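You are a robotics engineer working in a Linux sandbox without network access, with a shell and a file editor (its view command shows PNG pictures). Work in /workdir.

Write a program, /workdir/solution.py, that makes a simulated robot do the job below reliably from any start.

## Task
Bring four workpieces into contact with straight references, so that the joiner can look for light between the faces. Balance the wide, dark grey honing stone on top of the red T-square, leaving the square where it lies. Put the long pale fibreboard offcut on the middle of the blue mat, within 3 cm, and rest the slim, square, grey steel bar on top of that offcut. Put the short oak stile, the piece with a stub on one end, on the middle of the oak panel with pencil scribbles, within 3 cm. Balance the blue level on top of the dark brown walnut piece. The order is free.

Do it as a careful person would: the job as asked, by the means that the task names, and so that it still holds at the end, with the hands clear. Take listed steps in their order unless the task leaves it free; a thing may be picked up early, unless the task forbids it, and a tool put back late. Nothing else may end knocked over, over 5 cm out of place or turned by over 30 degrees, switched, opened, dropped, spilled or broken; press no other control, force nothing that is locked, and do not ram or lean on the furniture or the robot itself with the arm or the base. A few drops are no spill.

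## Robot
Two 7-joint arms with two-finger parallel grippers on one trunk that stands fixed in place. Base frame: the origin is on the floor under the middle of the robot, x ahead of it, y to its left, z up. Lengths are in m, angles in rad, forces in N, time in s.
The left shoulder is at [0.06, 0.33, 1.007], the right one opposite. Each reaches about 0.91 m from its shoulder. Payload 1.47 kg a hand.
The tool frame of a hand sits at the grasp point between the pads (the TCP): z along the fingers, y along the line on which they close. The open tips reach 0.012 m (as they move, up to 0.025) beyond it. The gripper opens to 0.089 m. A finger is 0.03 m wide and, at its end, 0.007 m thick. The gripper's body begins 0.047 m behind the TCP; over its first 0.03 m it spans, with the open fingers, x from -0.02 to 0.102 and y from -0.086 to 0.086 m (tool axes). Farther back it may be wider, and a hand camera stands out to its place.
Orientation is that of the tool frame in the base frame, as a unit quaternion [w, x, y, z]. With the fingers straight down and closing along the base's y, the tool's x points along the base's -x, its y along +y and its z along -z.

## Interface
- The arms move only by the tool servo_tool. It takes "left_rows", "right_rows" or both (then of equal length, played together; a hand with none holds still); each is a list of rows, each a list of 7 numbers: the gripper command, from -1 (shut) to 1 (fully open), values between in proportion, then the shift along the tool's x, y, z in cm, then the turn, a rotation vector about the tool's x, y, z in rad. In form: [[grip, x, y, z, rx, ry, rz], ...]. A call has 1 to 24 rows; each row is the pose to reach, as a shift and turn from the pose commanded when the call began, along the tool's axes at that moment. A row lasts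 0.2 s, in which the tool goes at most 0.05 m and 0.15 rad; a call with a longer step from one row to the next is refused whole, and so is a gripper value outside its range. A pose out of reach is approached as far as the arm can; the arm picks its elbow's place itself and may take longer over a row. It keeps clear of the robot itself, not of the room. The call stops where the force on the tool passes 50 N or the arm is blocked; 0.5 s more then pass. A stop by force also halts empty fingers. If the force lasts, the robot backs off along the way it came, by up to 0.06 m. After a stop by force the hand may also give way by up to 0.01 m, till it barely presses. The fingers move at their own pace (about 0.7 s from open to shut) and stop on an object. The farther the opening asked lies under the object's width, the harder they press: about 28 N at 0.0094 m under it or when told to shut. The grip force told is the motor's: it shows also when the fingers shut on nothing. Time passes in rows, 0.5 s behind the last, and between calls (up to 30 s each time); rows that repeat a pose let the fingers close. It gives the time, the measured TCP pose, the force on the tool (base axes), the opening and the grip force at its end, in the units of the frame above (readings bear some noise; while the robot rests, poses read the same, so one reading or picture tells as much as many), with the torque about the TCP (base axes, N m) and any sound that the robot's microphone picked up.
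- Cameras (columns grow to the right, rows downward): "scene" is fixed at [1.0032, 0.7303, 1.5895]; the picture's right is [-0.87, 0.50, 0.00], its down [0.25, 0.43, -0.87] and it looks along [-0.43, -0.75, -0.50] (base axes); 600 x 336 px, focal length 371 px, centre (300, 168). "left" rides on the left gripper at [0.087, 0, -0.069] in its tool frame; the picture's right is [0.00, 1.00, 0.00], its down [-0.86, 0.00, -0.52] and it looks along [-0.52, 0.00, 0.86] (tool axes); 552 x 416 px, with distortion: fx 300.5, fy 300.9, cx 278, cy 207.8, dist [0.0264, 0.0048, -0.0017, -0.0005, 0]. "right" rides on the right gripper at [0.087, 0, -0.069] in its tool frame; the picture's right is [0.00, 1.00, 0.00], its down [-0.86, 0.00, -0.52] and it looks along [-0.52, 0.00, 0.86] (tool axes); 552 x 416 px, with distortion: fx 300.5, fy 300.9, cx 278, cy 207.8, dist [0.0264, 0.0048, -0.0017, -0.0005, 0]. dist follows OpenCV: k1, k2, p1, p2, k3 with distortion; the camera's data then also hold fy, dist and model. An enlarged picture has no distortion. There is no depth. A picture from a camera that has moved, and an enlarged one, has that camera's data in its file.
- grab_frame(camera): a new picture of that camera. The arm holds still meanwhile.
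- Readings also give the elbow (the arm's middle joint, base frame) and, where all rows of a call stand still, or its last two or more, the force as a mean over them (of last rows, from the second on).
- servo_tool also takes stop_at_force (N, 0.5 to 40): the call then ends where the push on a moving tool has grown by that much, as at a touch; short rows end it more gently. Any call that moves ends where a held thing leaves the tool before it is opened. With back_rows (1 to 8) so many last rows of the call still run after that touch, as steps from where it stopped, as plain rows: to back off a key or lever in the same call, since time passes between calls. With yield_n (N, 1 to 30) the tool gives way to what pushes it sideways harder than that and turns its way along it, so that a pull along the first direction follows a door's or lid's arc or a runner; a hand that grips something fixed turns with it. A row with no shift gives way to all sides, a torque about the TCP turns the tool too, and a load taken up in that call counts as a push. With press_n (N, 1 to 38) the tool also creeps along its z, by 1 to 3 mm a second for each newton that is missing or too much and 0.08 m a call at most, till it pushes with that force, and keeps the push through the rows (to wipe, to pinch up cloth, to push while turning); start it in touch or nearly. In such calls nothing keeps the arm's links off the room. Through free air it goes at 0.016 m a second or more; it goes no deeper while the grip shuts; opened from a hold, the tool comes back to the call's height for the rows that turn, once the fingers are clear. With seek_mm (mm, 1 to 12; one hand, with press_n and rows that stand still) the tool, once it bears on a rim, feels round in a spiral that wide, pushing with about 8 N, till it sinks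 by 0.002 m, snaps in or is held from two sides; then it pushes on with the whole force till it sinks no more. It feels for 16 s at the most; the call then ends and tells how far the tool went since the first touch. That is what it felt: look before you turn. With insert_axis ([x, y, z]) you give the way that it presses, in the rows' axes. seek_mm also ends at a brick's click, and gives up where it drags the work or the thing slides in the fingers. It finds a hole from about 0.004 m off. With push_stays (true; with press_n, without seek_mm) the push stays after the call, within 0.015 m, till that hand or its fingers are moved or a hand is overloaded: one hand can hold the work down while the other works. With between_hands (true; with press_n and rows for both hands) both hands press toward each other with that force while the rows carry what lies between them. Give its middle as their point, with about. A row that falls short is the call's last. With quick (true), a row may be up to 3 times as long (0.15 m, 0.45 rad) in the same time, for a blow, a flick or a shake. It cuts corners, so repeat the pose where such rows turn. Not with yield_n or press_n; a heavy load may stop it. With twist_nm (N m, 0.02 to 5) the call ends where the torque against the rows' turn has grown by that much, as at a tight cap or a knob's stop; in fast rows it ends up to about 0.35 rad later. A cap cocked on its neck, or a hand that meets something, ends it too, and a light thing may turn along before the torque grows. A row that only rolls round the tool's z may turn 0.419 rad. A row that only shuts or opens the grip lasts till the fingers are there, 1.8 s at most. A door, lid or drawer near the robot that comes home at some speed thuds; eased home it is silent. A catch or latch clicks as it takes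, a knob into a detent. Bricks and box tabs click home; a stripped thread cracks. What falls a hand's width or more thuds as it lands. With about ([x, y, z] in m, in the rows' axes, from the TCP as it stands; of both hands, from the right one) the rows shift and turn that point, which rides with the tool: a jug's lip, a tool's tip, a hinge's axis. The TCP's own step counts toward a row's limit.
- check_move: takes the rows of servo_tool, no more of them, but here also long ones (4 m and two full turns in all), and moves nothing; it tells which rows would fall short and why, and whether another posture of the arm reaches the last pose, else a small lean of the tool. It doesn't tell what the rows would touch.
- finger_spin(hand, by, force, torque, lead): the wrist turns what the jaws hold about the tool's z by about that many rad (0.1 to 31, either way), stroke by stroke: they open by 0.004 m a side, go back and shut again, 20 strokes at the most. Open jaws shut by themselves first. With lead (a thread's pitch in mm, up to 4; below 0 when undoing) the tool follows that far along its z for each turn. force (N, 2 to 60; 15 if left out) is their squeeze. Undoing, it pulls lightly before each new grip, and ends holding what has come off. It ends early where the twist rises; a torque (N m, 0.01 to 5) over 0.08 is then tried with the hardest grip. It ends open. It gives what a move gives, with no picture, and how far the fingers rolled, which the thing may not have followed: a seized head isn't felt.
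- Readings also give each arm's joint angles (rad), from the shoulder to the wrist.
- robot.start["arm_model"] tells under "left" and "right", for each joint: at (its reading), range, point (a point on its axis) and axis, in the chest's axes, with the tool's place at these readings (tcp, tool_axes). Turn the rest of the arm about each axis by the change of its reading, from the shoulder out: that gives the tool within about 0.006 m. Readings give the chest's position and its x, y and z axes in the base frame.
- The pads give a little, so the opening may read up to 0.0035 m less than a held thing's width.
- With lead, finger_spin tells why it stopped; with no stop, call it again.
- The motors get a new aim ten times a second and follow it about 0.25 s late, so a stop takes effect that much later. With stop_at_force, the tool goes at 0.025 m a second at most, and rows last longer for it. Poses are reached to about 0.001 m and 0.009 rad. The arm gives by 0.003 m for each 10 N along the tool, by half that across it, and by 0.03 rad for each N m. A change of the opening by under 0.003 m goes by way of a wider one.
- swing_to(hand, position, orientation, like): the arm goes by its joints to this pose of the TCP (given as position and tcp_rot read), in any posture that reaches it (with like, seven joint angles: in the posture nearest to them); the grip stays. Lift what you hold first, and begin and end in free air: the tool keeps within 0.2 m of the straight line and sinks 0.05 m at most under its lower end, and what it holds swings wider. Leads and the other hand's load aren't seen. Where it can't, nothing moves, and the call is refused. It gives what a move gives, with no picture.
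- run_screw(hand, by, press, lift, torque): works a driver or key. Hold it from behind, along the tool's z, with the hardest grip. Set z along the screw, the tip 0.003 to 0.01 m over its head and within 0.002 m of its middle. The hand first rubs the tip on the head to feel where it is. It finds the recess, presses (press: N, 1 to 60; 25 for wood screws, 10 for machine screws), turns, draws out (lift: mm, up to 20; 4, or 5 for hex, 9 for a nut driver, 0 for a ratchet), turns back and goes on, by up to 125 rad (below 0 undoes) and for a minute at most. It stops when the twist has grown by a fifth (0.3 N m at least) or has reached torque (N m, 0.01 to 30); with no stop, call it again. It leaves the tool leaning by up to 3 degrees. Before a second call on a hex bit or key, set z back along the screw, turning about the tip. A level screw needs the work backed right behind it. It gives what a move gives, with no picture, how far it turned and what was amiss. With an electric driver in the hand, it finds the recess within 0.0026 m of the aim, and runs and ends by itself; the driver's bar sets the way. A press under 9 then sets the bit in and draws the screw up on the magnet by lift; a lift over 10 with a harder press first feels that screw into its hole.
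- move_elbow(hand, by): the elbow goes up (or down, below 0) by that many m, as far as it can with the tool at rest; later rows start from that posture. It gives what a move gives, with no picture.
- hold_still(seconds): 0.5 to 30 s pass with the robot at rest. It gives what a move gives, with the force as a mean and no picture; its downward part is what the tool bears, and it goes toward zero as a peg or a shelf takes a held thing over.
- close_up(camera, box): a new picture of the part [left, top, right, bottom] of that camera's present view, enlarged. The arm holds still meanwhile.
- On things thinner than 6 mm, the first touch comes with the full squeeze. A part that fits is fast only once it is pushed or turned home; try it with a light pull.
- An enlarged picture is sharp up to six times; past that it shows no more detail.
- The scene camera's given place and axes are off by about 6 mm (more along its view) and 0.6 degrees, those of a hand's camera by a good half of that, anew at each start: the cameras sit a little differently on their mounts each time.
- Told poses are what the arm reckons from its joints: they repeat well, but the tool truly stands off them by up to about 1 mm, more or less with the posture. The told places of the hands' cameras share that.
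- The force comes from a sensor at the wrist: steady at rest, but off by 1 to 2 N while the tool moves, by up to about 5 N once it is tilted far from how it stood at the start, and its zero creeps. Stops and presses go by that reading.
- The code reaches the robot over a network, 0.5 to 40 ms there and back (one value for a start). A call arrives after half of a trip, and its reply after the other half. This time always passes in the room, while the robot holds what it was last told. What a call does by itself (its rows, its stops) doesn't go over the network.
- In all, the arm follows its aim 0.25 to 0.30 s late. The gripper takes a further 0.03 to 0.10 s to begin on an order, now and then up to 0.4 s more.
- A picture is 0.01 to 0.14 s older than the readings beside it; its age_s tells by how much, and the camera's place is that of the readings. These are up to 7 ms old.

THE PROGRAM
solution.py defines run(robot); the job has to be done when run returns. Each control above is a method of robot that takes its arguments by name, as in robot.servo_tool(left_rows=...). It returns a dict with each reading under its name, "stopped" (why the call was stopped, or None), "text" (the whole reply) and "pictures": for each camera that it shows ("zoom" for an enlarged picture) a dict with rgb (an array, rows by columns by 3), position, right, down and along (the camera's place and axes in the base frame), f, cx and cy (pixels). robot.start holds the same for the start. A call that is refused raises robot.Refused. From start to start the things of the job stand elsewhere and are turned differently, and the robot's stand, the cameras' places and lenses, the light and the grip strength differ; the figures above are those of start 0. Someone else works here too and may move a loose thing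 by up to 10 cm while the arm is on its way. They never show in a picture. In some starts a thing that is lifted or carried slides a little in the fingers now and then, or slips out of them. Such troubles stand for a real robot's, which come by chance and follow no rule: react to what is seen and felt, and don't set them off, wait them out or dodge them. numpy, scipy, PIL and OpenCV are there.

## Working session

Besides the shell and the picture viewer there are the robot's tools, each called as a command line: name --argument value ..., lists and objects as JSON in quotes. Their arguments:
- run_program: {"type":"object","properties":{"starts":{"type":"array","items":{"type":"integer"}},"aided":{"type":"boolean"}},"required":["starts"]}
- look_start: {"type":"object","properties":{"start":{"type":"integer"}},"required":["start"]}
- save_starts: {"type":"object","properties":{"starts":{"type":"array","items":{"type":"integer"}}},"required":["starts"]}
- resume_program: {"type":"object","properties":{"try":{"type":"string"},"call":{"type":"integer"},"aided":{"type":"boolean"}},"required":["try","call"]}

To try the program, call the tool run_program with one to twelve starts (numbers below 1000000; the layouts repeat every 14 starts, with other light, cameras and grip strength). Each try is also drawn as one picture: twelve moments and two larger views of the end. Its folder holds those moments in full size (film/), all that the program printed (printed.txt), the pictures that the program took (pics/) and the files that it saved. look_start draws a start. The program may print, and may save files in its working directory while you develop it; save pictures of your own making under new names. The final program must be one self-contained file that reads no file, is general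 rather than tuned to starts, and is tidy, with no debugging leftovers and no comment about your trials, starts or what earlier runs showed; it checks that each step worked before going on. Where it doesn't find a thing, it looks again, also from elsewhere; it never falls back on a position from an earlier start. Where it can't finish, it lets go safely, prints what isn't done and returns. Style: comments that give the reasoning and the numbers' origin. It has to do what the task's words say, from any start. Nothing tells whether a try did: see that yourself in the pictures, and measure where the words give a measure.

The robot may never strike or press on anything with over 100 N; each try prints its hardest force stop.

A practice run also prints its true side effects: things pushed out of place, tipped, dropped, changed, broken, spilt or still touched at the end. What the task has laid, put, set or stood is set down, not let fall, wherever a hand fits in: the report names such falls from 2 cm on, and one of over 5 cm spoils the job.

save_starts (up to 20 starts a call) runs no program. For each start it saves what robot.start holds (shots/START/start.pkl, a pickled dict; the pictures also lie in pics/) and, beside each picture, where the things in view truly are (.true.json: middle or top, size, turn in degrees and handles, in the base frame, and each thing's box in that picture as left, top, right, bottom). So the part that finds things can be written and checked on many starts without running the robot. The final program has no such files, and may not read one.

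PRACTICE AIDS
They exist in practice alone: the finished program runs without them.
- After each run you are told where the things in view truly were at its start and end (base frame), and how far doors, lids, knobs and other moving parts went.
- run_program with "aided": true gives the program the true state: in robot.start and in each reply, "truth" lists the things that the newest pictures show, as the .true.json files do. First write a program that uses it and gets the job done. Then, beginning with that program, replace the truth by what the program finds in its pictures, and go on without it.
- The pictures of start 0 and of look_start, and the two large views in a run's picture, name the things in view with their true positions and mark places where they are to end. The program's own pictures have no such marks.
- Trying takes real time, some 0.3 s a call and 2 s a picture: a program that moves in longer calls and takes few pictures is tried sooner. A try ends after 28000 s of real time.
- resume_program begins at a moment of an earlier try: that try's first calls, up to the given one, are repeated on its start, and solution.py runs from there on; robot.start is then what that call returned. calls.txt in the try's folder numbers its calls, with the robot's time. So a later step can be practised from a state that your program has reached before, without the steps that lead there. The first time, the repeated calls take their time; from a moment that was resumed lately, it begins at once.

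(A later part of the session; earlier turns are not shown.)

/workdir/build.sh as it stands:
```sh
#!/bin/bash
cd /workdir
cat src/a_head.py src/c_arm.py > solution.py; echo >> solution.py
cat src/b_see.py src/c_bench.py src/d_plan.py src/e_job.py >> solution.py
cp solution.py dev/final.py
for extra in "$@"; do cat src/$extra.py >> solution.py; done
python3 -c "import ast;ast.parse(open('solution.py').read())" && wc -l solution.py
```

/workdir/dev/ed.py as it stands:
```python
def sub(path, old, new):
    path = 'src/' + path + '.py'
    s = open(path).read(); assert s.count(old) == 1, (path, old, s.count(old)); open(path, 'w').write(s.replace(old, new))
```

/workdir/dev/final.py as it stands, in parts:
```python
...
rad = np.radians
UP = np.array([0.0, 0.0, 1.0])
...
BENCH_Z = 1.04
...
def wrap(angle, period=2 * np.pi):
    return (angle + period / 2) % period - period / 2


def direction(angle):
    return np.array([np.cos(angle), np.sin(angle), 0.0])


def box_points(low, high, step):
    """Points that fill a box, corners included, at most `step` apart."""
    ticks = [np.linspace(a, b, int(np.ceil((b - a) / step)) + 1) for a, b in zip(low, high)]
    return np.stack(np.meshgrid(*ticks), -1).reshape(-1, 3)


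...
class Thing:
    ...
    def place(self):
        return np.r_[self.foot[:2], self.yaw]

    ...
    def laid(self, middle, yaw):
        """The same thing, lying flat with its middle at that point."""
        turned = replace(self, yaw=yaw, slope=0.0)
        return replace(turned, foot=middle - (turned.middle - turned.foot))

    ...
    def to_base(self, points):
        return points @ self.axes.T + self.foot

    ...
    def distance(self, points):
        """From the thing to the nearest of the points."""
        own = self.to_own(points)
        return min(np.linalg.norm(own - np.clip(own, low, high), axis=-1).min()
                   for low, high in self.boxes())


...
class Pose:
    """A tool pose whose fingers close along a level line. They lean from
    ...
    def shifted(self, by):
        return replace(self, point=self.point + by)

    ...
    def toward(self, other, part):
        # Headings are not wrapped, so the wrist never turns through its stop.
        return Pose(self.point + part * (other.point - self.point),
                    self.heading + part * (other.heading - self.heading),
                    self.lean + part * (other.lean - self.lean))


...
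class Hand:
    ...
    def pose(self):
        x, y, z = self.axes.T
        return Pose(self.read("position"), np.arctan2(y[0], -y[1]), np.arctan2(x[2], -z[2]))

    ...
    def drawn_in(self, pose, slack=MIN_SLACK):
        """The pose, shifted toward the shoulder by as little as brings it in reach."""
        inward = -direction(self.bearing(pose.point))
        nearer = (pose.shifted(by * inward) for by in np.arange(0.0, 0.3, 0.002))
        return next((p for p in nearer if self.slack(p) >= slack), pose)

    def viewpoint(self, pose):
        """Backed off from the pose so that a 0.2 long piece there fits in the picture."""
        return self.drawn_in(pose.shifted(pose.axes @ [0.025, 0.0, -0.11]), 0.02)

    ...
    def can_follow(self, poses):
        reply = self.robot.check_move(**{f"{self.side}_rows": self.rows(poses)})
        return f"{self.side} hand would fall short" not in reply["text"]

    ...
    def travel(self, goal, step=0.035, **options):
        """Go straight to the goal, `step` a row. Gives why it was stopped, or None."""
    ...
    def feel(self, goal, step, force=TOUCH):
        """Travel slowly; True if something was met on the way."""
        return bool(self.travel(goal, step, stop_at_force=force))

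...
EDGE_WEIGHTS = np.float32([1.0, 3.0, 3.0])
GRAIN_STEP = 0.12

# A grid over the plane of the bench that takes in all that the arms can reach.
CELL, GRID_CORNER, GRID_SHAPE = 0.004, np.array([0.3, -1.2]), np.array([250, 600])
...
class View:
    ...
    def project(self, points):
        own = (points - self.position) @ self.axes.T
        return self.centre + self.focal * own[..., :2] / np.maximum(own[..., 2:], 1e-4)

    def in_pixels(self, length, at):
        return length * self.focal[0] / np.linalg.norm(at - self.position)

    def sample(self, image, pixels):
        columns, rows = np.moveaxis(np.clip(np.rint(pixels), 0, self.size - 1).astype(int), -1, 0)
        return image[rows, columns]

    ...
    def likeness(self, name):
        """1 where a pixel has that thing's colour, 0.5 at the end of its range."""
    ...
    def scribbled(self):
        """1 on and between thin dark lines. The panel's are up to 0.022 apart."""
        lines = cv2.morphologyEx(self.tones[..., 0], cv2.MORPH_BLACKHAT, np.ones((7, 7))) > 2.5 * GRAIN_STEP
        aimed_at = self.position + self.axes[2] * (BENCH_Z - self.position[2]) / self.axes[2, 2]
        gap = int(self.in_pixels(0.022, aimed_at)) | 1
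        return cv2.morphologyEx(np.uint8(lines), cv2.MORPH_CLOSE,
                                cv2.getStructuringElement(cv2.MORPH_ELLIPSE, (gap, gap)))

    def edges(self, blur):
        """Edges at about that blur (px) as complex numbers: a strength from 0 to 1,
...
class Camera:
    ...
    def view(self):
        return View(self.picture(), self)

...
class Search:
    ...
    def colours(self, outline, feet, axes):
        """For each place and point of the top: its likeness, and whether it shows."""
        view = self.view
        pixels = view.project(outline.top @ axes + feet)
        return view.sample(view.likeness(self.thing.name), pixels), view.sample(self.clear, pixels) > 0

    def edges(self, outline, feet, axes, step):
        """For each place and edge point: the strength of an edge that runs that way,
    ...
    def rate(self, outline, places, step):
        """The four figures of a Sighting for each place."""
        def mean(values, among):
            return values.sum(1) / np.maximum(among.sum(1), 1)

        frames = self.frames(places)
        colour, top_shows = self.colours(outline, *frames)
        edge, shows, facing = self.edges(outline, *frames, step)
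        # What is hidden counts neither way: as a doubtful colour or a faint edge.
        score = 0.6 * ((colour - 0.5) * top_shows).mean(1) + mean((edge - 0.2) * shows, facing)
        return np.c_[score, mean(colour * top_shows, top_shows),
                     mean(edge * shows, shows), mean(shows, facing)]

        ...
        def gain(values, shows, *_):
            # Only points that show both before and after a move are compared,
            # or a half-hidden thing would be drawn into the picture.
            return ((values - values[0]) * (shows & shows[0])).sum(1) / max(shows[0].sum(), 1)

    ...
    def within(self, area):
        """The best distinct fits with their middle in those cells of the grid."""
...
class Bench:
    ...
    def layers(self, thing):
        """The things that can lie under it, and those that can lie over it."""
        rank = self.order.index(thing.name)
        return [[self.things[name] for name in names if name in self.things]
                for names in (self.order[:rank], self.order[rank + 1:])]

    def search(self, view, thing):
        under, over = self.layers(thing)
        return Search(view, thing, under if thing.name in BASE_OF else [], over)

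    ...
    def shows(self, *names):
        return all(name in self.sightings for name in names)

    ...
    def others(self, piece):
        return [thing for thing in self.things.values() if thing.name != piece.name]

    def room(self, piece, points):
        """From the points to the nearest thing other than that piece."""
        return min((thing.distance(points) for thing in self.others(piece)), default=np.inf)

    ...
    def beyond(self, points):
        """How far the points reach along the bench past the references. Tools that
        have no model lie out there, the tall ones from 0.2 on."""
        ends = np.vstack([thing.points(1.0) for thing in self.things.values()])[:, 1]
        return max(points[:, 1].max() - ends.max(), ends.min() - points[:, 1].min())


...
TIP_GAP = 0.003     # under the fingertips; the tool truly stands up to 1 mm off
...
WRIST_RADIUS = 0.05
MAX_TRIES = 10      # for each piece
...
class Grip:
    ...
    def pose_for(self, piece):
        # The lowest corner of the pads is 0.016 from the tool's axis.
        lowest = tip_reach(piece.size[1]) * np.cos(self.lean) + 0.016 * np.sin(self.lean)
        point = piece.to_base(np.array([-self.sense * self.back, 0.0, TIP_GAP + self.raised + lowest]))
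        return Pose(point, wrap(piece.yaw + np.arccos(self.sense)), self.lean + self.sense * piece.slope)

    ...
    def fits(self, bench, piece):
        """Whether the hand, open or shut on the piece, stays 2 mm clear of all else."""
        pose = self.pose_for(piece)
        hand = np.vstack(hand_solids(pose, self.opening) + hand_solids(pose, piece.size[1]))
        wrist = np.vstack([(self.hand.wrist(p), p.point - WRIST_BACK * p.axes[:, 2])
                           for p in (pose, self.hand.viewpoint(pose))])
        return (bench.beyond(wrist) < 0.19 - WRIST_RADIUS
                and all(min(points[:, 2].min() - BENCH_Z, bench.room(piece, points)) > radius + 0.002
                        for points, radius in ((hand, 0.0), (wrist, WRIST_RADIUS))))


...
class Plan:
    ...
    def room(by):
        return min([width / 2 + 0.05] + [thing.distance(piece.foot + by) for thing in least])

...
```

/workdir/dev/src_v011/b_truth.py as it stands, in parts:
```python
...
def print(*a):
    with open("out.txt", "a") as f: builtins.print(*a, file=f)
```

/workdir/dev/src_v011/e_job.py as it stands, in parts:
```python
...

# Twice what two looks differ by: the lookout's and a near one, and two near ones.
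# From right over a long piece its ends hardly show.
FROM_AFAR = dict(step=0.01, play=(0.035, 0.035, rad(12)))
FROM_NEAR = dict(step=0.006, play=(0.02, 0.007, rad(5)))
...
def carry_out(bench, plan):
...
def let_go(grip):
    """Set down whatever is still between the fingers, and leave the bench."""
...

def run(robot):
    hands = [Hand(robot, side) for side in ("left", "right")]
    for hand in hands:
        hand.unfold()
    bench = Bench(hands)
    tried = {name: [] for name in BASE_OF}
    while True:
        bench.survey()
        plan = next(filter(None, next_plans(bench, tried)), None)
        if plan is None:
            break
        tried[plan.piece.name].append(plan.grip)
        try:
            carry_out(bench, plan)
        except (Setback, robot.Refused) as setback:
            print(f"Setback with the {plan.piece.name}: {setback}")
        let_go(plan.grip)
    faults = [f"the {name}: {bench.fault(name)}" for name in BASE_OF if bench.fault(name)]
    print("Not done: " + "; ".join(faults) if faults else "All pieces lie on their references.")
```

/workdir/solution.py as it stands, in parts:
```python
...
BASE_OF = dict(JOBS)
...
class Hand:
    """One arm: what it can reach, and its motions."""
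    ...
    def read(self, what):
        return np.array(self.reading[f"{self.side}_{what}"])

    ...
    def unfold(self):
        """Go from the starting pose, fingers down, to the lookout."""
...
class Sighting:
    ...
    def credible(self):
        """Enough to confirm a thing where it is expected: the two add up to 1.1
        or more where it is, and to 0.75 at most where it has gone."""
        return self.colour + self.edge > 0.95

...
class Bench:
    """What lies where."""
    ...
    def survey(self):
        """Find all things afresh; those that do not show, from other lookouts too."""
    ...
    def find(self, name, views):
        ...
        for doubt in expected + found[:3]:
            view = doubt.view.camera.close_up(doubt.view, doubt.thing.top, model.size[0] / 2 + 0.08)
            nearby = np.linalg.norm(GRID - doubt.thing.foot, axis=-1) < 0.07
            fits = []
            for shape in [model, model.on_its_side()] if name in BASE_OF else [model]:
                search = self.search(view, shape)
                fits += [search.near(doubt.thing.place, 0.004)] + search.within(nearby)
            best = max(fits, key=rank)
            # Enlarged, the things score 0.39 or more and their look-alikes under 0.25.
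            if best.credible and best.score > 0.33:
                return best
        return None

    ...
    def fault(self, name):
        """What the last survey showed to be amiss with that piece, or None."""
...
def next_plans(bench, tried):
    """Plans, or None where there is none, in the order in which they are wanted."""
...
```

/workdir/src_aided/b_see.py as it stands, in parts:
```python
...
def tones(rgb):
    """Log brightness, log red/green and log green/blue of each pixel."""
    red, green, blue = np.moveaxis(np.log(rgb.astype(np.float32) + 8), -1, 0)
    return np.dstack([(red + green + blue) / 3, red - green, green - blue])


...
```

```bash
cd /workdir && python3 - <<'E'
exec(open('dev/ed.py').read())
sub('b_see','''        """Enough to confirm a thing where it is expected: the two add up to 1.1
        or more where it is, and to 0.75 at most where it has gone."""
''','''        """Enough to confirm a thing where it is expected: about a half of each, that
        is a colour within its range and edges as strong as those in the grain."""
''')
sub('c_bench','''            # Enlarged, the things score 0.39 or more and their look-alikes under 0.25.
''','''            # That score takes a mostly right colour (0.75) and fair edges (0.4) all round.
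''')
sub('e_job','''# Twice what two looks differ by: the lookout's and a near one, and two near ones.
# From right over a long piece its ends hardly show.
''','''# The error of a camera's mount makes up to 0.017 from the lookout; twice that is let
# pass. Two near looks share their error, but a long piece's ends hardly show in them.
''')
s=open('src/e_job.py').read()
sub('e_job',s[s.index('def run(robot)'):],'''def work(robot, bench):
    """Look, plan and act, till nothing is left that can be done."""
    tried = {name: [] for name in BASE_OF}
    while True:
        bench.survey()
        plan = next(filter(None, next_plans(bench, tried)), None)
        if plan is None:
            return
        tried[plan.piece.name].append(plan.grip)
        try:
            carry_out(bench, plan)
        except (Setback, robot.Refused) as setback:
            print(f"Setback with the {plan.piece.name}: {setback}")
        let_go(plan.grip)


def run(robot):
    hands = [Hand(robot, side) for side in ("left", "right")]
    for hand in hands:
        hand.unfold()
    bench = Bench(hands)
    try:
        work(robot, bench)
    except robot.Refused as refusal:
        print(f"The robot can't go on: {refusal}")
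    faults = [f"the {name}: {bench.fault(name)}" for name in BASE_OF if bench.fault(name)]
    print("Not done: " + "; ".join(faults) if faults else "All pieces lie on their references.")
''')
E
./build.sh; awk 'length>100{print FNR": "$0}' solution.py
```

```text
1165 solution.py
425:                 cv2.polylines(clear, [hull], True, 0, int(self.in_pixels(0.006, points.mean(0))) + 1)
440:         lines = cv2.morphologyEx(self.tones[..., 0], cv2.MORPH_BLACKHAT, np.ones((7, 7))) > 2.5 * GRAIN_STEP
480:         black = np.clip(-1.1 - band, 0.0, 0.3)  # fingers have under a third of the wood's brightness
494:         pixels = view.project(box_points(point - [radius, radius, 0], point + [radius, radius, 0], 1.0))
509:             tops.append(box_points(np.r_[low[:2] + 0.004, high[2]], np.r_[high[:2] - 0.004, high[2]],
514:                     place = a * unit[one] + b * unit[other] + ((2 * i + 1) / count - 1) * unit[along]
565:         return feet[:, None], Rotation.from_euler("ZY", np.c_[places[:, 2], -slopes]).inv().as_matrix()
571:         return view.sample(view.likeness(self.thing.name), pixels), view.sample(self.clear, pixels) > 0
611:             gains = 0.6 * gain(*self.colours(outline, *frames)) + gain(*self.edges(outline, *frames, step))
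646:             apart = np.c_[rated[:, :2] - place[:2], wrap(rated[:, 2] - place[2], period) * length / 2]
674:                     hand.travel(replace(hand.lookout, heading=heading).shifted(0.1 * direction(heading)))
710:         found = sorted(expected + [f for s in searches for f in s.within(self.area)], key=rank)[::-1]
771:         spine = piece.to_base(np.linspace([-0.4 * length, 0, height], [0.4 * length, 0, height], 15))
772:         return any(thing.distance(spine) < min(width / 2, height) - 0.005 for thing in self.layers(piece)[1])
809:         point = piece.to_base(np.array([-self.sense * self.back, 0.0, TIP_GAP + self.raised + lowest]))
810:         return Pose(point, wrap(piece.yaw + np.arccos(self.sense)), self.lean + self.sense * piece.slope)
829:                 and all(min(points[:, 2].min() - BENCH_Z, bench.room(piece, points)) > radius + 0.002
860:             bench.hands, (1, -1), rad(np.arange(0, 61, 10)), np.linspace(-0.5, 0.5, 9) * length, depths):
877:         for hand, turn, short in itertools.product(bench.hands, (0, np.pi), np.arange(0, 0.081, 0.005)):
905:     places = (piece.laid(spot, yaw) for spot, yaw in itertools.product(spots, rad([0, 90, 180, 270])))
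936:     tops = [thing.points(1.0)[:, 2].max() for thing in bench.others(piece) if thing.distance(way) < sweep]
942:     return [grip.hand.drawn_in(grip.pose_for(p).shifted((level - p.foot[2]) * UP)) for p in (piece, placed)]
952:         cost += 0.5 * sum((old.hand, old.lean) == (grip.hand, grip.lean) for old in tried[piece.name])
963:         if hand.can_follow([hand.pose.toward(hand.viewpoint(start), 0.5), hand.viewpoint(start), start,
972:     pieces = [bench.things[name] for name in BASE_OF if bench.shows(name) and len(tried[name]) < MAX_TRIES]
973:     amiss = [piece for piece in pieces if bench.fault(piece.name) and bench.shows(BASE_OF[piece.name])]
1049:     if not (hand.feel(pose.shifted(0.008 * UP), 0.005) or hand.feel(pose.shifted(-0.008 * UP), 0.0015)):
1067:         base = replace(base, foot=base.foot + min(sighting.seen / 0.4, 1) * (sighting.thing.foot - base.foot))
```

```bash
cd /workdir && cp solution.py dev/v014.py && python3 - <<'E'
exec(open('dev/ed.py').read())
B='b_see'
sub(B,'''                cv2.polylines(clear, [hull], True, 0, int(self.in_pixels(0.006, points.mean(0))) + 1)
''','''                stroke = int(self.in_pixels(0.006, points.mean(0))) + 1
                cv2.polylines(clear, [hull], True, 0, stroke)
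''')
sub(B,'''        lines = cv2.morphologyEx(self.tones[..., 0], cv2.MORPH_BLACKHAT, np.ones((7, 7))) > 2.5 * GRAIN_STEP
''','''        darker = cv2.morphologyEx(self.tones[..., 0], cv2.MORPH_BLACKHAT, np.ones((7, 7)))
''')
sub(B,'np.uint8(lines), cv2.MORPH_CLOSE','np.uint8(darker > 2.5 * GRAIN_STEP), cv2.MORPH_CLOSE')
sub(B,"# fingers have under a third of the wood's brightness","# fingers are under a third as bright as the wood")
sub(B,'''        pixels = view.project(box_points(point - [radius, radius, 0], point + [radius, radius, 0], 1.0))
''','''        pixels = view.project(point + radius * box_points((-1, -1, 0), (1, 1, 0), 2.0))
''')
sub(B,'''            tops.append(box_points(np.r_[low[:2] + 0.004, high[2]], np.r_[high[:2] - 0.004, high[2]],
                                   thing.size[0] / 8))
''','''            tops.append(box_points(np.r_[low[:2] + 0.004, high[2]],
                                   np.r_[high[:2] - 0.004, high[2]], thing.size[0] / 8))
''')
sub(B,'''                    place = a * unit[one] + b * unit[other] + ((2 * i + 1) / count - 1) * unit[along]
''','''                    place = [a, b, (2 * i + 1) / count - 1] @ unit[[one, other, along]]
''')
sub(B,'''        return feet[:, None], Rotation.from_euler("ZY", np.c_[places[:, 2], -slopes]).inv().as_matrix()
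''','''        turns = Rotation.from_euler("ZY", np.c_[places[:, 2], -slopes])
        return feet[:, None], turns.inv().as_matrix()
''')
sub(B,'''        return view.sample(view.likeness(self.thing.name), pixels), view.sample(self.clear, pixels) > 0
''','''        return (view.sample(view.likeness(self.thing.name), pixels),
                view.sample(self.clear, pixels) > 0)
''')
sub(B,'''            gains = 0.6 * gain(*self.colours(outline, *frames)) + gain(*self.edges(outline, *frames, step))
''','''            gains = (COLOUR_WEIGHT * gain(*self.colours(outline, *frames))
                     + gain(*self.edges(outline, *frames, step)))
''')
sub(B,'''        score = 0.6 * ((colour - 0.5) * top_shows).mean(1) + mean((edge - 0.2) * shows, facing)
''','''        score = (COLOUR_WEIGHT * ((colour - 0.5) * top_shows).mean(1)
                 + mean((edge - 0.2) * shows, facing))
''')
sub(B,'''GRAIN_STEP = 0.12
''','''GRAIN_STEP = 0.12
COLOUR_WEIGHT = 0.6     # against 1 for edges, which the light changes less
''')
sub(B,'''            apart = np.c_[rated[:, :2] - place[:2], wrap(rated[:, 2] - place[2], period) * length / 2]
''','''            apart = np.c_[rated[:, :2] - place[:2],
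                          wrap(rated[:, 2] - place[2], period) * length / 2]
''')
C='c_bench'
sub(C,'''                    hand.travel(replace(hand.lookout, heading=heading).shifted(0.1 * direction(heading)))
''','''                    turned = replace(hand.lookout, heading=heading)
                    hand.travel(turned.shifted(0.1 * direction(heading)))
''')
sub(C,'''        found = sorted(expected + [f for s in searches for f in s.within(self.area)], key=rank)[::-1]
''','''        anywhere = [fit for search in searches for fit in search.within(self.area)]
        found = sorted(expected + anywhere, key=rank, reverse=True)
''')
sub(C,'''        spine = piece.to_base(np.linspace([-0.4 * length, 0, height], [0.4 * length, 0, height], 15))
        return any(thing.distance(spine) < min(width / 2, height) - 0.005 for thing in self.layers(piece)[1])
''','''        ridge = np.linspace([-0.4 * length, 0, height], [0.4 * length, 0, height], 15)
        return any(thing.distance(piece.to_base(ridge)) < min(width / 2, height) - 0.005
                   for thing in self.layers(piece)[1])
''')
D='d_plan'
sub(D,'''        point = piece.to_base(np.array([-self.sense * self.back, 0.0, TIP_GAP + self.raised + lowest]))
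        return Pose(point, wrap(piece.yaw + np.arccos(self.sense)), self.lean + self.sense * piece.slope)
''','''        point = np.array([-self.sense * self.back, 0.0, TIP_GAP + self.raised + lowest])
        return Pose(piece.to_base(point), wrap(piece.yaw + np.arccos(self.sense)),
                    self.lean + self.sense * piece.slope)
''')
sub(D,'''        return (bench.beyond(wrist) < 0.19 - WRIST_RADIUS
                and all(min(points[:, 2].min() - BENCH_Z, bench.room(piece, points)) > radius + 0.002
                        for points, radius in ((hand, 0.0), (wrist, WRIST_RADIUS))))
''','''        return bench.beyond(wrist) < 0.19 - WRIST_RADIUS and all(
            min(points[:, 2].min() - BENCH_Z, bench.room(piece, points)) > radius + 0.002
            for points, radius in ((hand, 0.0), (wrist, WRIST_RADIUS)))
''')
sub(D,'''            bench.hands, (1, -1), rad(np.arange(0, 61, 10)), np.linspace(-0.5, 0.5, 9) * length, depths):
''','''            bench.hands, (1, -1), rad(np.arange(0, 61, 10)),
            np.linspace(-0.5, 0.5, 9) * length, depths):
''')
sub(D,'''        for hand, turn, short in itertools.product(bench.hands, (0, np.pi), np.arange(0, 0.081, 0.005)):
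''','''        for hand, turn, short in itertools.product(
                bench.hands, (0, np.pi), np.arange(0, 0.081, 0.005)):
''')
sub(D,'''    places = (piece.laid(spot, yaw) for spot, yaw in itertools.product(spots, rad([0, 90, 180, 270])))
''','''    places = (piece.laid(spot, yaw) for spot in spots for yaw in rad([0, 90, 180, 270]))
''')
sub(D,'''    tops = [thing.points(1.0)[:, 2].max() for thing in bench.others(piece) if thing.distance(way) < sweep]
''','''    tops = [thing.points(1.0)[:, 2].max() for thing in bench.others(piece)
            if thing.distance(way) < sweep]
''')
sub(D,'''    return [grip.hand.drawn_in(grip.pose_for(p).shifted((level - p.foot[2]) * UP)) for p in (piece, placed)]
''','''    return [grip.hand.drawn_in(grip.pose_for(end).shifted((level - end.foot[2]) * UP))
            for end in (piece, placed)]
''')
sub(D,'''        cost += 0.5 * sum((old.hand, old.lean) == (grip.hand, grip.lean) for old in tried[piece.name])
''','''        cost += 0.5 * sum((old.hand, old.lean) == (grip.hand, grip.lean)
                          for old in tried[piece.name])
''')
sub(D,'''        if hand.can_follow([hand.pose.toward(hand.viewpoint(start), 0.5), hand.viewpoint(start), start,
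''','''        viewpoint = hand.viewpoint(start)
        if hand.can_follow([hand.pose.toward(viewpoint, 0.5), viewpoint, start,
''')
sub(D,'''    pieces = [bench.things[name] for name in BASE_OF if bench.shows(name) and len(tried[name]) < MAX_TRIES]
    amiss = [piece for piece in pieces if bench.fault(piece.name) and bench.shows(BASE_OF[piece.name])]
''','''    pieces = [bench.things[name] for name in BASE_OF
              if bench.shows(name) and len(tried[name]) < MAX_TRIES]
    amiss = [piece for piece in pieces
             if bench.fault(piece.name) and bench.shows(BASE_OF[piece.name])]
''')
J='e_job'
sub(J,'''    if not (hand.feel(pose.shifted(0.008 * UP), 0.005) or hand.feel(pose.shifted(-0.008 * UP), 0.0015)):
''','''    if not (hand.feel(pose.shifted(0.008 * UP), 0.005)
            or hand.feel(pose.shifted(-0.008 * UP), 0.0015)):
''')
sub(J,'''        base = replace(base, foot=base.foot + min(sighting.seen / 0.4, 1) * (sighting.thing.foot - base.foot))
''','''        trust = min(sighting.seen / 0.4, 1)
        base = replace(base, foot=base.foot + trust * (sighting.thing.foot - base.foot))
''')
E
./build.sh; awk 'length>100{print FNR": "$0}' solution.py; grep -nE "\bstarts?\b.*[0-9]{2,}|trial|earlier|layout|debug|truth|open\(" solution.py | head
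python3 - <<'E'
import ast,re,collections
s=open('/workdir/solution.py').read(); t=ast.parse(s)
names=[n.name for n in ast.walk(t) if isinstance(n,(ast.FunctionDef,ast.ClassDef))]+[x.id for n in t.body if isinstance(n,ast.Assign) for x in ast.walk(n.targets[0]) if isinstance(x,ast.Name)]
print('unused:',[n for n in names if len(re.findall(r'\b'+n+r'\b',s))<2])
E
sed -n '655,668p' solution.py; timeout 500 python3 dev/t_plan.py dev/final.py bad
```

```text
1186 solution.py
274:        count = int(max(np.linalg.norm(goal.point - start.point) / step, turn / 0.12)) + 1
1111:    start = touching.shifted(-0.015 * ahead)
1114:    hand.move(start.shifted(0.04 * UP))
1116:    if hand.feel(start, 0.005) or hand.feel(end, 0.003):
1118:    hand.move(start, 0.015)
unused: []
        return sorted(sightings, key=lambda s: -s.score)



# Two thirds of the 3 cm that the task allows, and of the blade's half width.
TOLERANCE = 0.02


class Bench:
    """What lies where."""

    def __init__(self, hands):
        self.hands = hands
        self.cameras = {hand: Camera(hand) for hand in hands}
14 stuck 0 Counter() max cpu 11 steps [(1, 1), (2, 3), (5, 10)]
```

```bash
cd /workdir && python3 - <<'E'
s=open('src/c_bench.py').read().lstrip('\n')
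open('src/c_bench.py','w').write('# '+'-'*67+' the bench\n\n'+s)
s=open('src/b_see.py').read().rstrip('\n'); open('src/b_see.py','w').write(s+'\n\n\n')
E
./build.sh; python3 - <<'E'
import re
s=open('/workdir/solution.py').read()
print([s[m.end():m.end()+85].split('\n')[0][-20:] for m in re.finditer(r'\n{4,}',s)])
open('/workdir/solution.py','w').write(re.sub(r'\n{4,}','\n\n\n',s))
E
cp solution.py dev/final.py; grep -n -B2 "^# -----" solution.py | cut -c1-90; md5sum solution.py
```

```text
1187 solution.py
['------------- seeing']
20-UP = np.array([0.0, 0.0, 1.0])
21-
22:# ------------------------------------------------------------------ the things
--
131-
132-
133:# ------------------------------------------------------------------- the hands
--
330-
331-
332:# ---------------------------------------------------------------------- seeing
--
655-
656-
657:# ------------------------------------------------------------------- the bench
--
794-
795-
796:# -------------------------------------------------------------------- planning
--
1015-
1016-
1017:# --------------------------------------------------------------------- the job
5562694f5a97184ec9967be1b0c7912a  solution.py
```

run_program --starts '[1400,2801,4202,5603,7004,8405,9806,11207,12608,14009,15410,16811]'

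```text
start 1400: the program ran to its end; ended at 184 s after 111 calls; force stops 0; side effects: none; picture: runs/014_start1400/film.png
truly, at the start (base frame, m): honing stone middle [0.528, 0.017, 1.05], turned -158.0 degrees; long t-square middle [0.695, -0.19, 1.044], turned -90.0 degrees; fibreboard offcut middle [0.582, 0.26, 1.055], turned -90.0 degrees; top side of the mat top [0.74, 0.25, 1.044], turned -90.0 degrees; steel parallel block middle [0.565, -0.17, 1.051], turned -90.0 degrees; tenoned oak stile middle [0.522, -0.27, 1.055], turned -90.0 degrees; pencilled oak panel middle [0.915, -0.228, 1.05], turned -84.0 degrees; pocket level middle [0.58, -0.37, 1.051], turned -90.0 degrees; walnut sample block middle [0.581, -0.528, 1.052], turned -118.0 degrees; non-slip mat middle [0.74, 0.25, 1.042], turned -90.0 degrees
truly, at the end (base frame, m): honing stone middle [0.727, -0.195, 1.056], turned 121.0 degrees; long t-square middle [0.695, -0.19, 1.044], turned -90.0 degrees; fibreboard offcut middle [0.737, 0.254, 1.059], turned -30.0 degrees; top side of the mat top [0.74, 0.25, 1.044], turned -90.0 degrees; steel parallel block middle [0.739, 0.254, 1.085], turned -120.0 degrees; tenoned oak stile middle [0.92, -0.228, 1.075], turned -84.0 degrees; pencilled oak panel middle [0.915, -0.228, 1.05], turned -84.0 degrees; pocket level middle [0.58, -0.528, 1.075], turned -118.0 degrees; walnut sample block middle [0.581, -0.528, 1.052], turned -118.0 degrees
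All pieces lie on their references.

start 2801: the program ran to its end; ended at 180 s after 110 calls; force stops 0; side effects: none; picture: runs/014_start2801/film.png
truly, at the start (base frame, m): honing stone middle [0.499, -0.052, 1.05], turned 154.0 degrees; long t-square middle [0.695, -0.19, 1.044], turned -90.0 degrees; fibreboard offcut middle [0.513, 0.311, 1.055], turned -90.0 degrees; top side of the mat top [0.74, 0.25, 1.044], turned -90.0 degrees; steel parallel block middle [0.565, -0.17, 1.051], turned -90.0 degrees; tenoned oak stile middle [0.522, -0.27, 1.055], turned -90.0 degrees; pencilled oak panel middle [0.92, -0.275, 1.05], turned 71.0 degrees; pocket level middle [0.58, -0.37, 1.051], turned -90.0 degrees; walnut sample block middle [0.563, -0.506, 1.052], turned -94.0 degrees
truly, at the end (base frame, m): honing stone middle [0.729, -0.188, 1.056], turned 120.0 degrees; long t-square middle [0.695, -0.19, 1.044], turned -90.0 degrees; fibreboard offcut middle [0.743, 0.25, 1.059], turned -16.0 degrees; top side of the mat top [0.74, 0.25, 1.044], turned -90.0 degrees; steel parallel block middle [0.74, 0.251, 1.085], turned -106.0 degrees; tenoned oak stile middle [0.926, -0.274, 1.075], turned -87.0 degrees; pencilled oak panel middle [0.92, -0.275, 1.05], turned 71.0 degrees; pocket level middle [0.563, -0.506, 1.075], turned -94.0 degrees; walnut sample block middle [0.563, -0.506, 1.052], turned -94.0 degrees
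All pieces lie on their references.

start 4202: the program ran to its end; ended at 187 s after 114 calls; force stops 0; side effects: none; picture: runs/014_start4202/film.png
truly, at the start (base frame, m): honing stone middle [0.54, -0.05, 1.05], turned 20.0 degrees; long t-square middle [0.695, -0.19, 1.044], turned -90.0 degrees; fibreboard offcut middle [0.536, 0.147, 1.055], turned -90.0 degrees; top side of the mat top [0.74, 0.25, 1.044], turned -90.0 degrees; steel parallel block middle [0.565, -0.17, 1.051], turned -90.0 degrees; tenoned oak stile middle [0.523, -0.27, 1.055], turned -90.0 degrees; pencilled oak panel middle [0.933, -0.224, 1.05], turned 56.0 degrees; pocket level middle [0.58, -0.37, 1.051], turned -90.0 degrees; walnut sample block middle [0.716, -0.538, 1.052], turned -105.0 degrees; non-slip mat middle [0.74, 0.25, 1.042], turned -90.0 degrees
truly, at the end (base frame, m): honing stone middle [0.728, -0.189, 1.056], turned -61.0 degrees; long t-square middle [0.695, -0.19, 1.044], turned -90.0 degrees; fibreboard offcut middle [0.742, 0.25, 1.059], turned -30.0 degrees; top side of the mat top [0.74, 0.25, 1.044], turned -90.0 degrees; steel parallel block middle [0.742, 0.25, 1.085], turned -120.0 degrees; tenoned oak stile middle [0.936, -0.224, 1.075], turned -83.0 degrees; pencilled oak panel middle [0.933, -0.224, 1.05], turned 56.0 degrees; pocket level middle [0.715, -0.537, 1.075], turned -105.0 degrees; walnut sample block middle [0.716, -0.538, 1.052], turned -105.0 degrees
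All pieces lie on their references.

start 5603: the program ran to its end; ended at 193 s after 122 calls; force stops 0; side effects: none; picture: runs/014_start5603/film.png
truly, at the start (base frame, m): honing stone middle [0.512, -0.104, 1.05], turned 8.0 degrees; long t-square middle [0.695, -0.39, 1.044], turned -90.0 degrees; fibreboard offcut middle [0.587, 0.184, 1.055], turned -90.0 degrees; top side of the mat top [0.74, 0.05, 1.044], turned -90.0 degrees; steel parallel block middle [0.565, -0.37, 1.051], turned -90.0 degrees; tenoned oak stile middle [0.523, -0.47, 1.055], turned -90.0 degrees; pencilled oak panel middle [0.949, -0.341, 1.05], turned 149.0 degrees; pocket level middle [0.58, -0.57, 1.051], turned -90.0 degrees; walnut sample block middle [0.506, -0.718, 1.052], turned -21.0 degrees; pale pencil middle [0.517, 0.31, 1.043], turned -75.0 degrees; non-slip mat middle [0.74, 0.05, 1.042], turned -90.0 degrees
truly, at the end (base frame, m): honing stone middle [0.728, -0.389, 1.056], turned -45.0 degrees; long t-square middle [0.695, -0.39, 1.044], turned -90.0 degrees; fibreboard offcut middle [0.737, 0.043, 1.059], turned -135.0 degrees; top side of the mat top [0.74, 0.05, 1.044], turned -90.0 degrees; steel parallel block middle [0.737, 0.04, 1.085], turned -45.0 degrees; tenoned oak stile middle [0.951, -0.34, 1.075], turned -90.0 degrees; pencilled oak panel middle [0.949, -0.341, 1.05], turned 149.0 degrees; pocket level middle [0.509, -0.719, 1.075], turned 159.0 degrees; walnut sample block middle [0.506, -0.718, 1.052], turned -21.0 degrees; pale pencil middle [0.517, 0.31, 1.043], turned -75.0 degrees
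Setback with the level: the level is not where it was seen
All pieces lie on their references.

start 7004: the program ran to its end; ended at 181 s after 110 calls; force stops 0; side effects: none; picture: runs/014_start7004/film.png
truly, at the start (base frame, m): honing stone middle [0.511, 0.009, 1.05], turned 29.0 degrees; long t-square middle [0.695, -0.19, 1.044], turned -90.0 degrees; fibreboard offcut middle [0.58, 0.265, 1.055], turned -90.0 degrees; top side of the mat top [0.74, 0.25, 1.044], turned -90.0 degrees; steel parallel block middle [0.565, -0.17, 1.051], turned -90.0 degrees; tenoned oak stile middle [0.523, -0.27, 1.055], turned -90.0 degrees; pencilled oak panel middle [0.958, -0.294, 1.05], turned 98.0 degrees; pocket level middle [0.58, -0.37, 1.051], turned -90.0 degrees; walnut sample block middle [0.58, -0.48, 1.052], turned -90.0 degrees
truly, at the end (base frame, m): honing stone middle [0.727, -0.194, 1.056], turned -60.0 degrees; long t-square middle [0.695, -0.19, 1.044], turned -90.0 degrees; fibreboard offcut middle [0.739, 0.249, 1.059], turned -16.0 degrees; top side of the mat top [0.74, 0.25, 1.044], turned -90.0 degrees; steel parallel block middle [0.739, 0.25, 1.085], turned -106.0 degrees; tenoned oak stile middle [0.965, -0.294, 1.075], turned -88.0 degrees; pencilled oak panel middle [0.958, -0.294, 1.05], turned 98.0 degrees; pocket level middle [0.579, -0.48, 1.075], turned -90.0 degrees; walnut sample block middle [0.58, -0.48, 1.052], turned -90.0 degrees
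All pieces lie on their references.

start 8405: the program ran to its end; ended at 273 s after 166 calls; force stops 0; side effects: none; picture: runs/014_start8405/film.png
truly, at the start (base frame, m): honing stone middle [0.552, 0.119, 1.05], turned -1.0 degrees; long t-square middle [0.745, -0.04, 1.044], turned -90.0 degrees; fibreboard offcut middle [0.598, 0.468, 1.055], turned -90.0 degrees; top side of the mat top [0.79, 0.4, 1.044], turned -90.0 degrees; steel parallel block middle [0.615, -0.02, 1.051], turned -90.0 degrees; tenoned oak stile middle [0.573, -0.12, 1.055], turned -90.0 degrees; pencilled oak panel middle [0.986, -0.098, 1.05], turned -45.0 degrees; pocket level middle [0.63, -0.22, 1.051], turned -90.0 degrees; walnut sample block middle [0.702, -0.356, 1.052], turned -96.0 degrees
truly, at the end (base frame, m): honing stone middle [0.78, -0.042, 1.056], turned -59.0 degrees; long t-square middle [0.745, -0.04, 1.044], turned -90.0 degrees; fibreboard offcut middle [0.79, 0.4, 1.059], turned -165.0 degrees; top side of the mat top [0.79, 0.4, 1.044], turned -90.0 degrees; steel parallel block middle [0.789, 0.4, 1.085], turned -75.0 degrees; tenoned oak stile middle [0.99, -0.097, 1.075], turned -76.0 degrees; pencilled oak panel middle [0.986, -0.098, 1.05], turned -45.0 degrees; pocket level middle [0.702, -0.357, 1.075], turned -97.0 degrees; walnut sample block middle [0.702, -0.356, 1.052], turned -96.0 degrees
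Setback with the stile: stopped in row 13 (right hand): the held thing left the tool; the commanded pose is now the measured one
Setback with the stone: stopped in row 4 (right hand): the held thing left the tool; the commanded pose is now the measured one
Setback with the stone: stopped in row 4 (right hand): the held thing left the tool; the commanded pose is now the measured one
All pieces lie on their references.

start 9806: the program ran to its end; ended at 175 s after 109 calls; force stops 0; side effects: none; picture: runs/014_start9806/film.png
truly, at the start (base frame, m): honing stone middle [0.521, 0.227, 1.05], turned 106.0 degrees; long t-square middle [0.695, 0.11, 1.044], turned -90.0 degrees; fibreboard offcut middle [0.547, 0.412, 1.055], turned -90.0 degrees; top side of the mat top [0.74, 0.55, 1.044], turned -90.0 degrees; steel parallel block middle [0.565, 0.13, 1.051], turned -90.0 degrees; tenoned oak stile middle [0.523, 0.03, 1.055], turned -90.0 degrees; pencilled oak panel middle [0.94, 0.271, 1.05], turned 93.0 degrees; pocket level middle [0.58, -0.07, 1.051], turned -90.0 degrees; walnut sample block middle [0.678, -0.225, 1.052], turned -83.0 degrees
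truly, at the end (base frame, m): honing stone middle [0.73, 0.11, 1.056], turned 31.0 degrees; long t-square middle [0.695, 0.11, 1.044], turned -90.0 degrees; fibreboard offcut middle [0.742, 0.549, 1.059], turned -135.0 degrees; top side of the mat top [0.74, 0.55, 1.044], turned -90.0 degrees; steel parallel block middle [0.738, 0.548, 1.085], turned -45.0 degrees; tenoned oak stile middle [0.943, 0.266, 1.075], turned -94.0 degrees; pencilled oak panel middle [0.94, 0.271, 1.05], turned 93.0 degrees; pocket level middle [0.678, -0.227, 1.075], turned -83.0 degrees; walnut sample block middle [0.678, -0.225, 1.052], turned -83.0 degrees
All pieces lie on their references.

start 11207: the program ran to its end; ended at 232 s after 152 calls; force stops 0; side effects: none; picture: runs/014_start11207/film.png
truly, at the start (base frame, m): honing stone middle [0.536, 0.51, 1.05], turned -85.0 degrees; long t-square middle [0.695, 0.21, 1.044], turned -90.0 degrees; fibreboard offcut middle [0.526, 0.661, 1.055], turned -90.0 degrees; top side of the mat top [0.74, 0.65, 1.044], turned -90.0 degrees; steel parallel block middle [0.565, 0.23, 1.051], turned -90.0 degrees; tenoned oak stile middle [0.523, 0.13, 1.055], turned -90.0 degrees; pencilled oak panel middle [0.893, 0.337, 1.05], turned -91.0 degrees; pocket level middle [0.58, 0.03, 1.051], turned -90.0 degrees; walnut sample block middle [0.508, -0.133, 1.052], turned 45.0 degrees; pale pencil middle [0.518, 0.91, 1.043], turned -75.0 degrees
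truly, at the end (base frame, m): honing stone middle [0.728, 0.208, 1.056], turned -60.0 degrees; long t-square middle [0.695, 0.21, 1.044], turned -90.0 degrees; fibreboard offcut middle [0.74, 0.646, 1.059], turned -151.0 degrees; top side of the mat top [0.74, 0.65, 1.044], turned -90.0 degrees; steel parallel block middle [0.741, 0.645, 1.085], turned -60.0 degrees; tenoned oak stile middle [0.898, 0.336, 1.075], turned -90.0 degrees; pencilled oak panel middle [0.893, 0.337, 1.05], turned -91.0 degrees; pocket level middle [0.507, -0.134, 1.075], turned -134.0 degrees; walnut sample block middle [0.508, -0.133, 1.052], turned 45.0 degrees
Setback with the offcut: stopped in row 4 (left hand): the held thing left the tool; the commanded pose is now the measured one
Setback with the bar: stopped in row 5 (left hand): the held thing left the tool; the commanded pose is now the measured one
Setback with the bar: the bar slipped out
All pieces lie on their references.

start 12608: the program ran to its end; ended at 201 s after 123 calls; force stops 0; side effects: none; picture: runs/014_start12608/film.png
truly, at the start (base frame, m): honing stone middle [0.498, 0.34, 1.05], turned -122.0 degrees; long t-square middle [0.695, 0.21, 1.044], turned -90.0 degrees; fibreboard offcut middle [0.474, 0.605, 1.055], turned -90.0 degrees; top side of the mat top [0.74, 0.65, 1.044], turned -90.0 degrees; steel parallel block middle [0.565, 0.23, 1.051], turned -90.0 degrees; tenoned oak stile middle [0.523, 0.13, 1.055], turned -90.0 degrees; pencilled oak panel middle [0.885, 0.093, 1.05], turned 99.0 degrees; pocket level middle [0.58, 0.03, 1.051], turned -90.0 degrees; walnut sample block middle [0.507, -0.087, 1.052], turned 153.0 degrees
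truly, at the end (base frame, m): honing stone middle [0.729, 0.216, 1.056], turned -149.0 degrees; long t-square middle [0.695, 0.21, 1.044], turned -90.0 degrees; fibreboard offcut middle [0.74, 0.65, 1.059], turned -119.0 degrees; top side of the mat top [0.74, 0.65, 1.044], turned -90.0 degrees; steel parallel block middle [0.739, 0.65, 1.085], turned -29.0 degrees; tenoned oak stile middle [0.89, 0.093, 1.075], turned -106.0 degrees; pencilled oak panel middle [0.885, 0.093, 1.05], turned 99.0 degrees; pocket level middle [0.511, -0.087, 1.075], turned -28.0 degrees; walnut sample block middle [0.507, -0.087, 1.052], turned 153.0 degrees
Setback with the level: the level slipped out
All pieces lie on their references.

start 14009: the program ran to its end; ended at 176 s after 109 calls; force stops 0; side effects: none; picture: runs/014_start14009/film.png
truly, at the start (base frame, m): honing stone middle [0.58, -0.17, 1.05], turned -90.0 degrees; long t-square middle [0.695, -0.29, 1.044], turned -90.0 degrees; fibreboard offcut middle [0.577, 0.14, 1.055], turned -90.0 degrees; top side of the mat top [0.74, 0.15, 1.044], turned -90.0 degrees; steel parallel block middle [0.565, -0.27, 1.051], turned -90.0 degrees; tenoned oak stile middle [0.523, -0.37, 1.055], turned -90.0 degrees; pencilled oak panel middle [0.921, -0.153, 1.05], turned 77.0 degrees; pocket level middle [0.58, -0.47, 1.051], turned -90.0 degrees; walnut sample block middle [0.522, -0.606, 1.052], turned -82.0 degrees
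truly, at the end (base frame, m): honing stone middle [0.726, -0.29, 1.056], turned -45.0 degrees; long t-square middle [0.695, -0.29, 1.044], turned -90.0 degrees; fibreboard offcut middle [0.741, 0.152, 1.059], turned 30.0 degrees; top side of the mat top [0.74, 0.15, 1.044], turned -90.0 degrees; steel parallel block middle [0.742, 0.153, 1.085], turned -60.0 degrees; tenoned oak stile middle [0.923, -0.156, 1.075], turned -78.0 degrees; pencilled oak panel middle [0.921, -0.153, 1.05], turned 77.0 degrees; pocket level middle [0.533, -0.603, 1.075], turned -82.0 degrees; walnut sample block middle [0.522, -0.606, 1.052], turned -82.0 degrees; pale pencil middle [0.517, 0.41, 1.043], turned -75.0 degrees
All pieces lie on their references.

start 15410: the program ran to its end; ended at 209 s after 130 calls; force stops 0; side effects: none; picture: runs/014_start15410/film.png
truly, at the start (base frame, m): honing stone middle [0.52, -0.03, 1.05], turned -149.0 degrees; long t-square middle [0.695, -0.19, 1.044], turned -90.0 degrees; fibreboard offcut middle [0.578, 0.292, 1.055], turned -90.0 degrees; top side of the mat top [0.74, 0.25, 1.044], turned -90.0 degrees; steel parallel block middle [0.565, -0.17, 1.051], turned -90.0 degrees; tenoned oak stile middle [0.522, -0.27, 1.055], turned -90.0 degrees; pencilled oak panel middle [0.956, -0.322, 1.05], turned -120.0 degrees; pocket level middle [0.58, -0.37, 1.051], turned -90.0 degrees; walnut sample block middle [0.611, -0.531, 1.052], turned -120.0 degrees
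truly, at the end (base frame, m): honing stone middle [0.73, -0.197, 1.056], turned 121.0 degrees; long t-square middle [0.695, -0.19, 1.044], turned -90.0 degrees; fibreboard offcut middle [0.74, 0.247, 1.059], turned -15.0 degrees; top side of the mat top [0.74, 0.25, 1.044], turned -90.0 degrees; steel parallel block middle [0.739, 0.247, 1.085], turned -106.0 degrees; tenoned oak stile middle [0.962, -0.328, 1.075], turned -90.0 degrees; pencilled oak panel middle [0.956, -0.322, 1.05], turned -120.0 degrees; pocket level middle [0.594, -0.522, 1.075], turned -120.0 degrees; walnut sample block middle [0.611, -0.531, 1.052], turned -120.0 degrees
Setback with the stile: the stile is not where it was seen
All pieces lie on their references.

start 16811: the program ran to its end; ended at 198 s after 119 calls; force stops 0; side effects: none; picture: runs/014_start16811/film.png
truly, at the start (base frame, m): honing stone middle [0.519, 0.114, 1.05], turned 164.0 degrees; long t-square middle [0.695, -0.09, 1.044], turned -90.0 degrees; fibreboard offcut middle [0.591, 0.297, 1.055], turned -90.0 degrees; top side of the mat top [0.74, 0.35, 1.044], turned -90.0 degrees; steel parallel block middle [0.565, -0.07, 1.051], turned -90.0 degrees; tenoned oak stile middle [0.522, -0.17, 1.055], turned -90.0 degrees; pencilled oak panel middle [0.938, -0.308, 1.05], turned -161.0 degrees; pocket level middle [0.58, -0.27, 1.051], turned -90.0 degrees; walnut sample block middle [0.631, -0.43, 1.052], turned 68.0 degrees
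truly, at the end (base frame, m): honing stone middle [0.726, -0.104, 1.056], turned 150.0 degrees; long t-square middle [0.695, -0.09, 1.044], turned -90.0 degrees; fibreboard offcut middle [0.738, 0.35, 1.059], turned -31.0 degrees; top side of the mat top [0.74, 0.35, 1.044], turned -90.0 degrees; steel parallel block middle [0.738, 0.351, 1.085], turned -120.0 degrees; tenoned oak stile middle [0.937, -0.309, 1.075], turned -89.0 degrees; pencilled oak panel middle [0.938, -0.308, 1.05], turned -161.0 degrees; pocket level middle [0.628, -0.432, 1.075], turned -113.0 degrees; walnut sample block middle [0.631, -0.43, 1.052], turned 68.0 degrees
Setback with the bar: the bar is not where it was seen
All pieces lie on their references.
```

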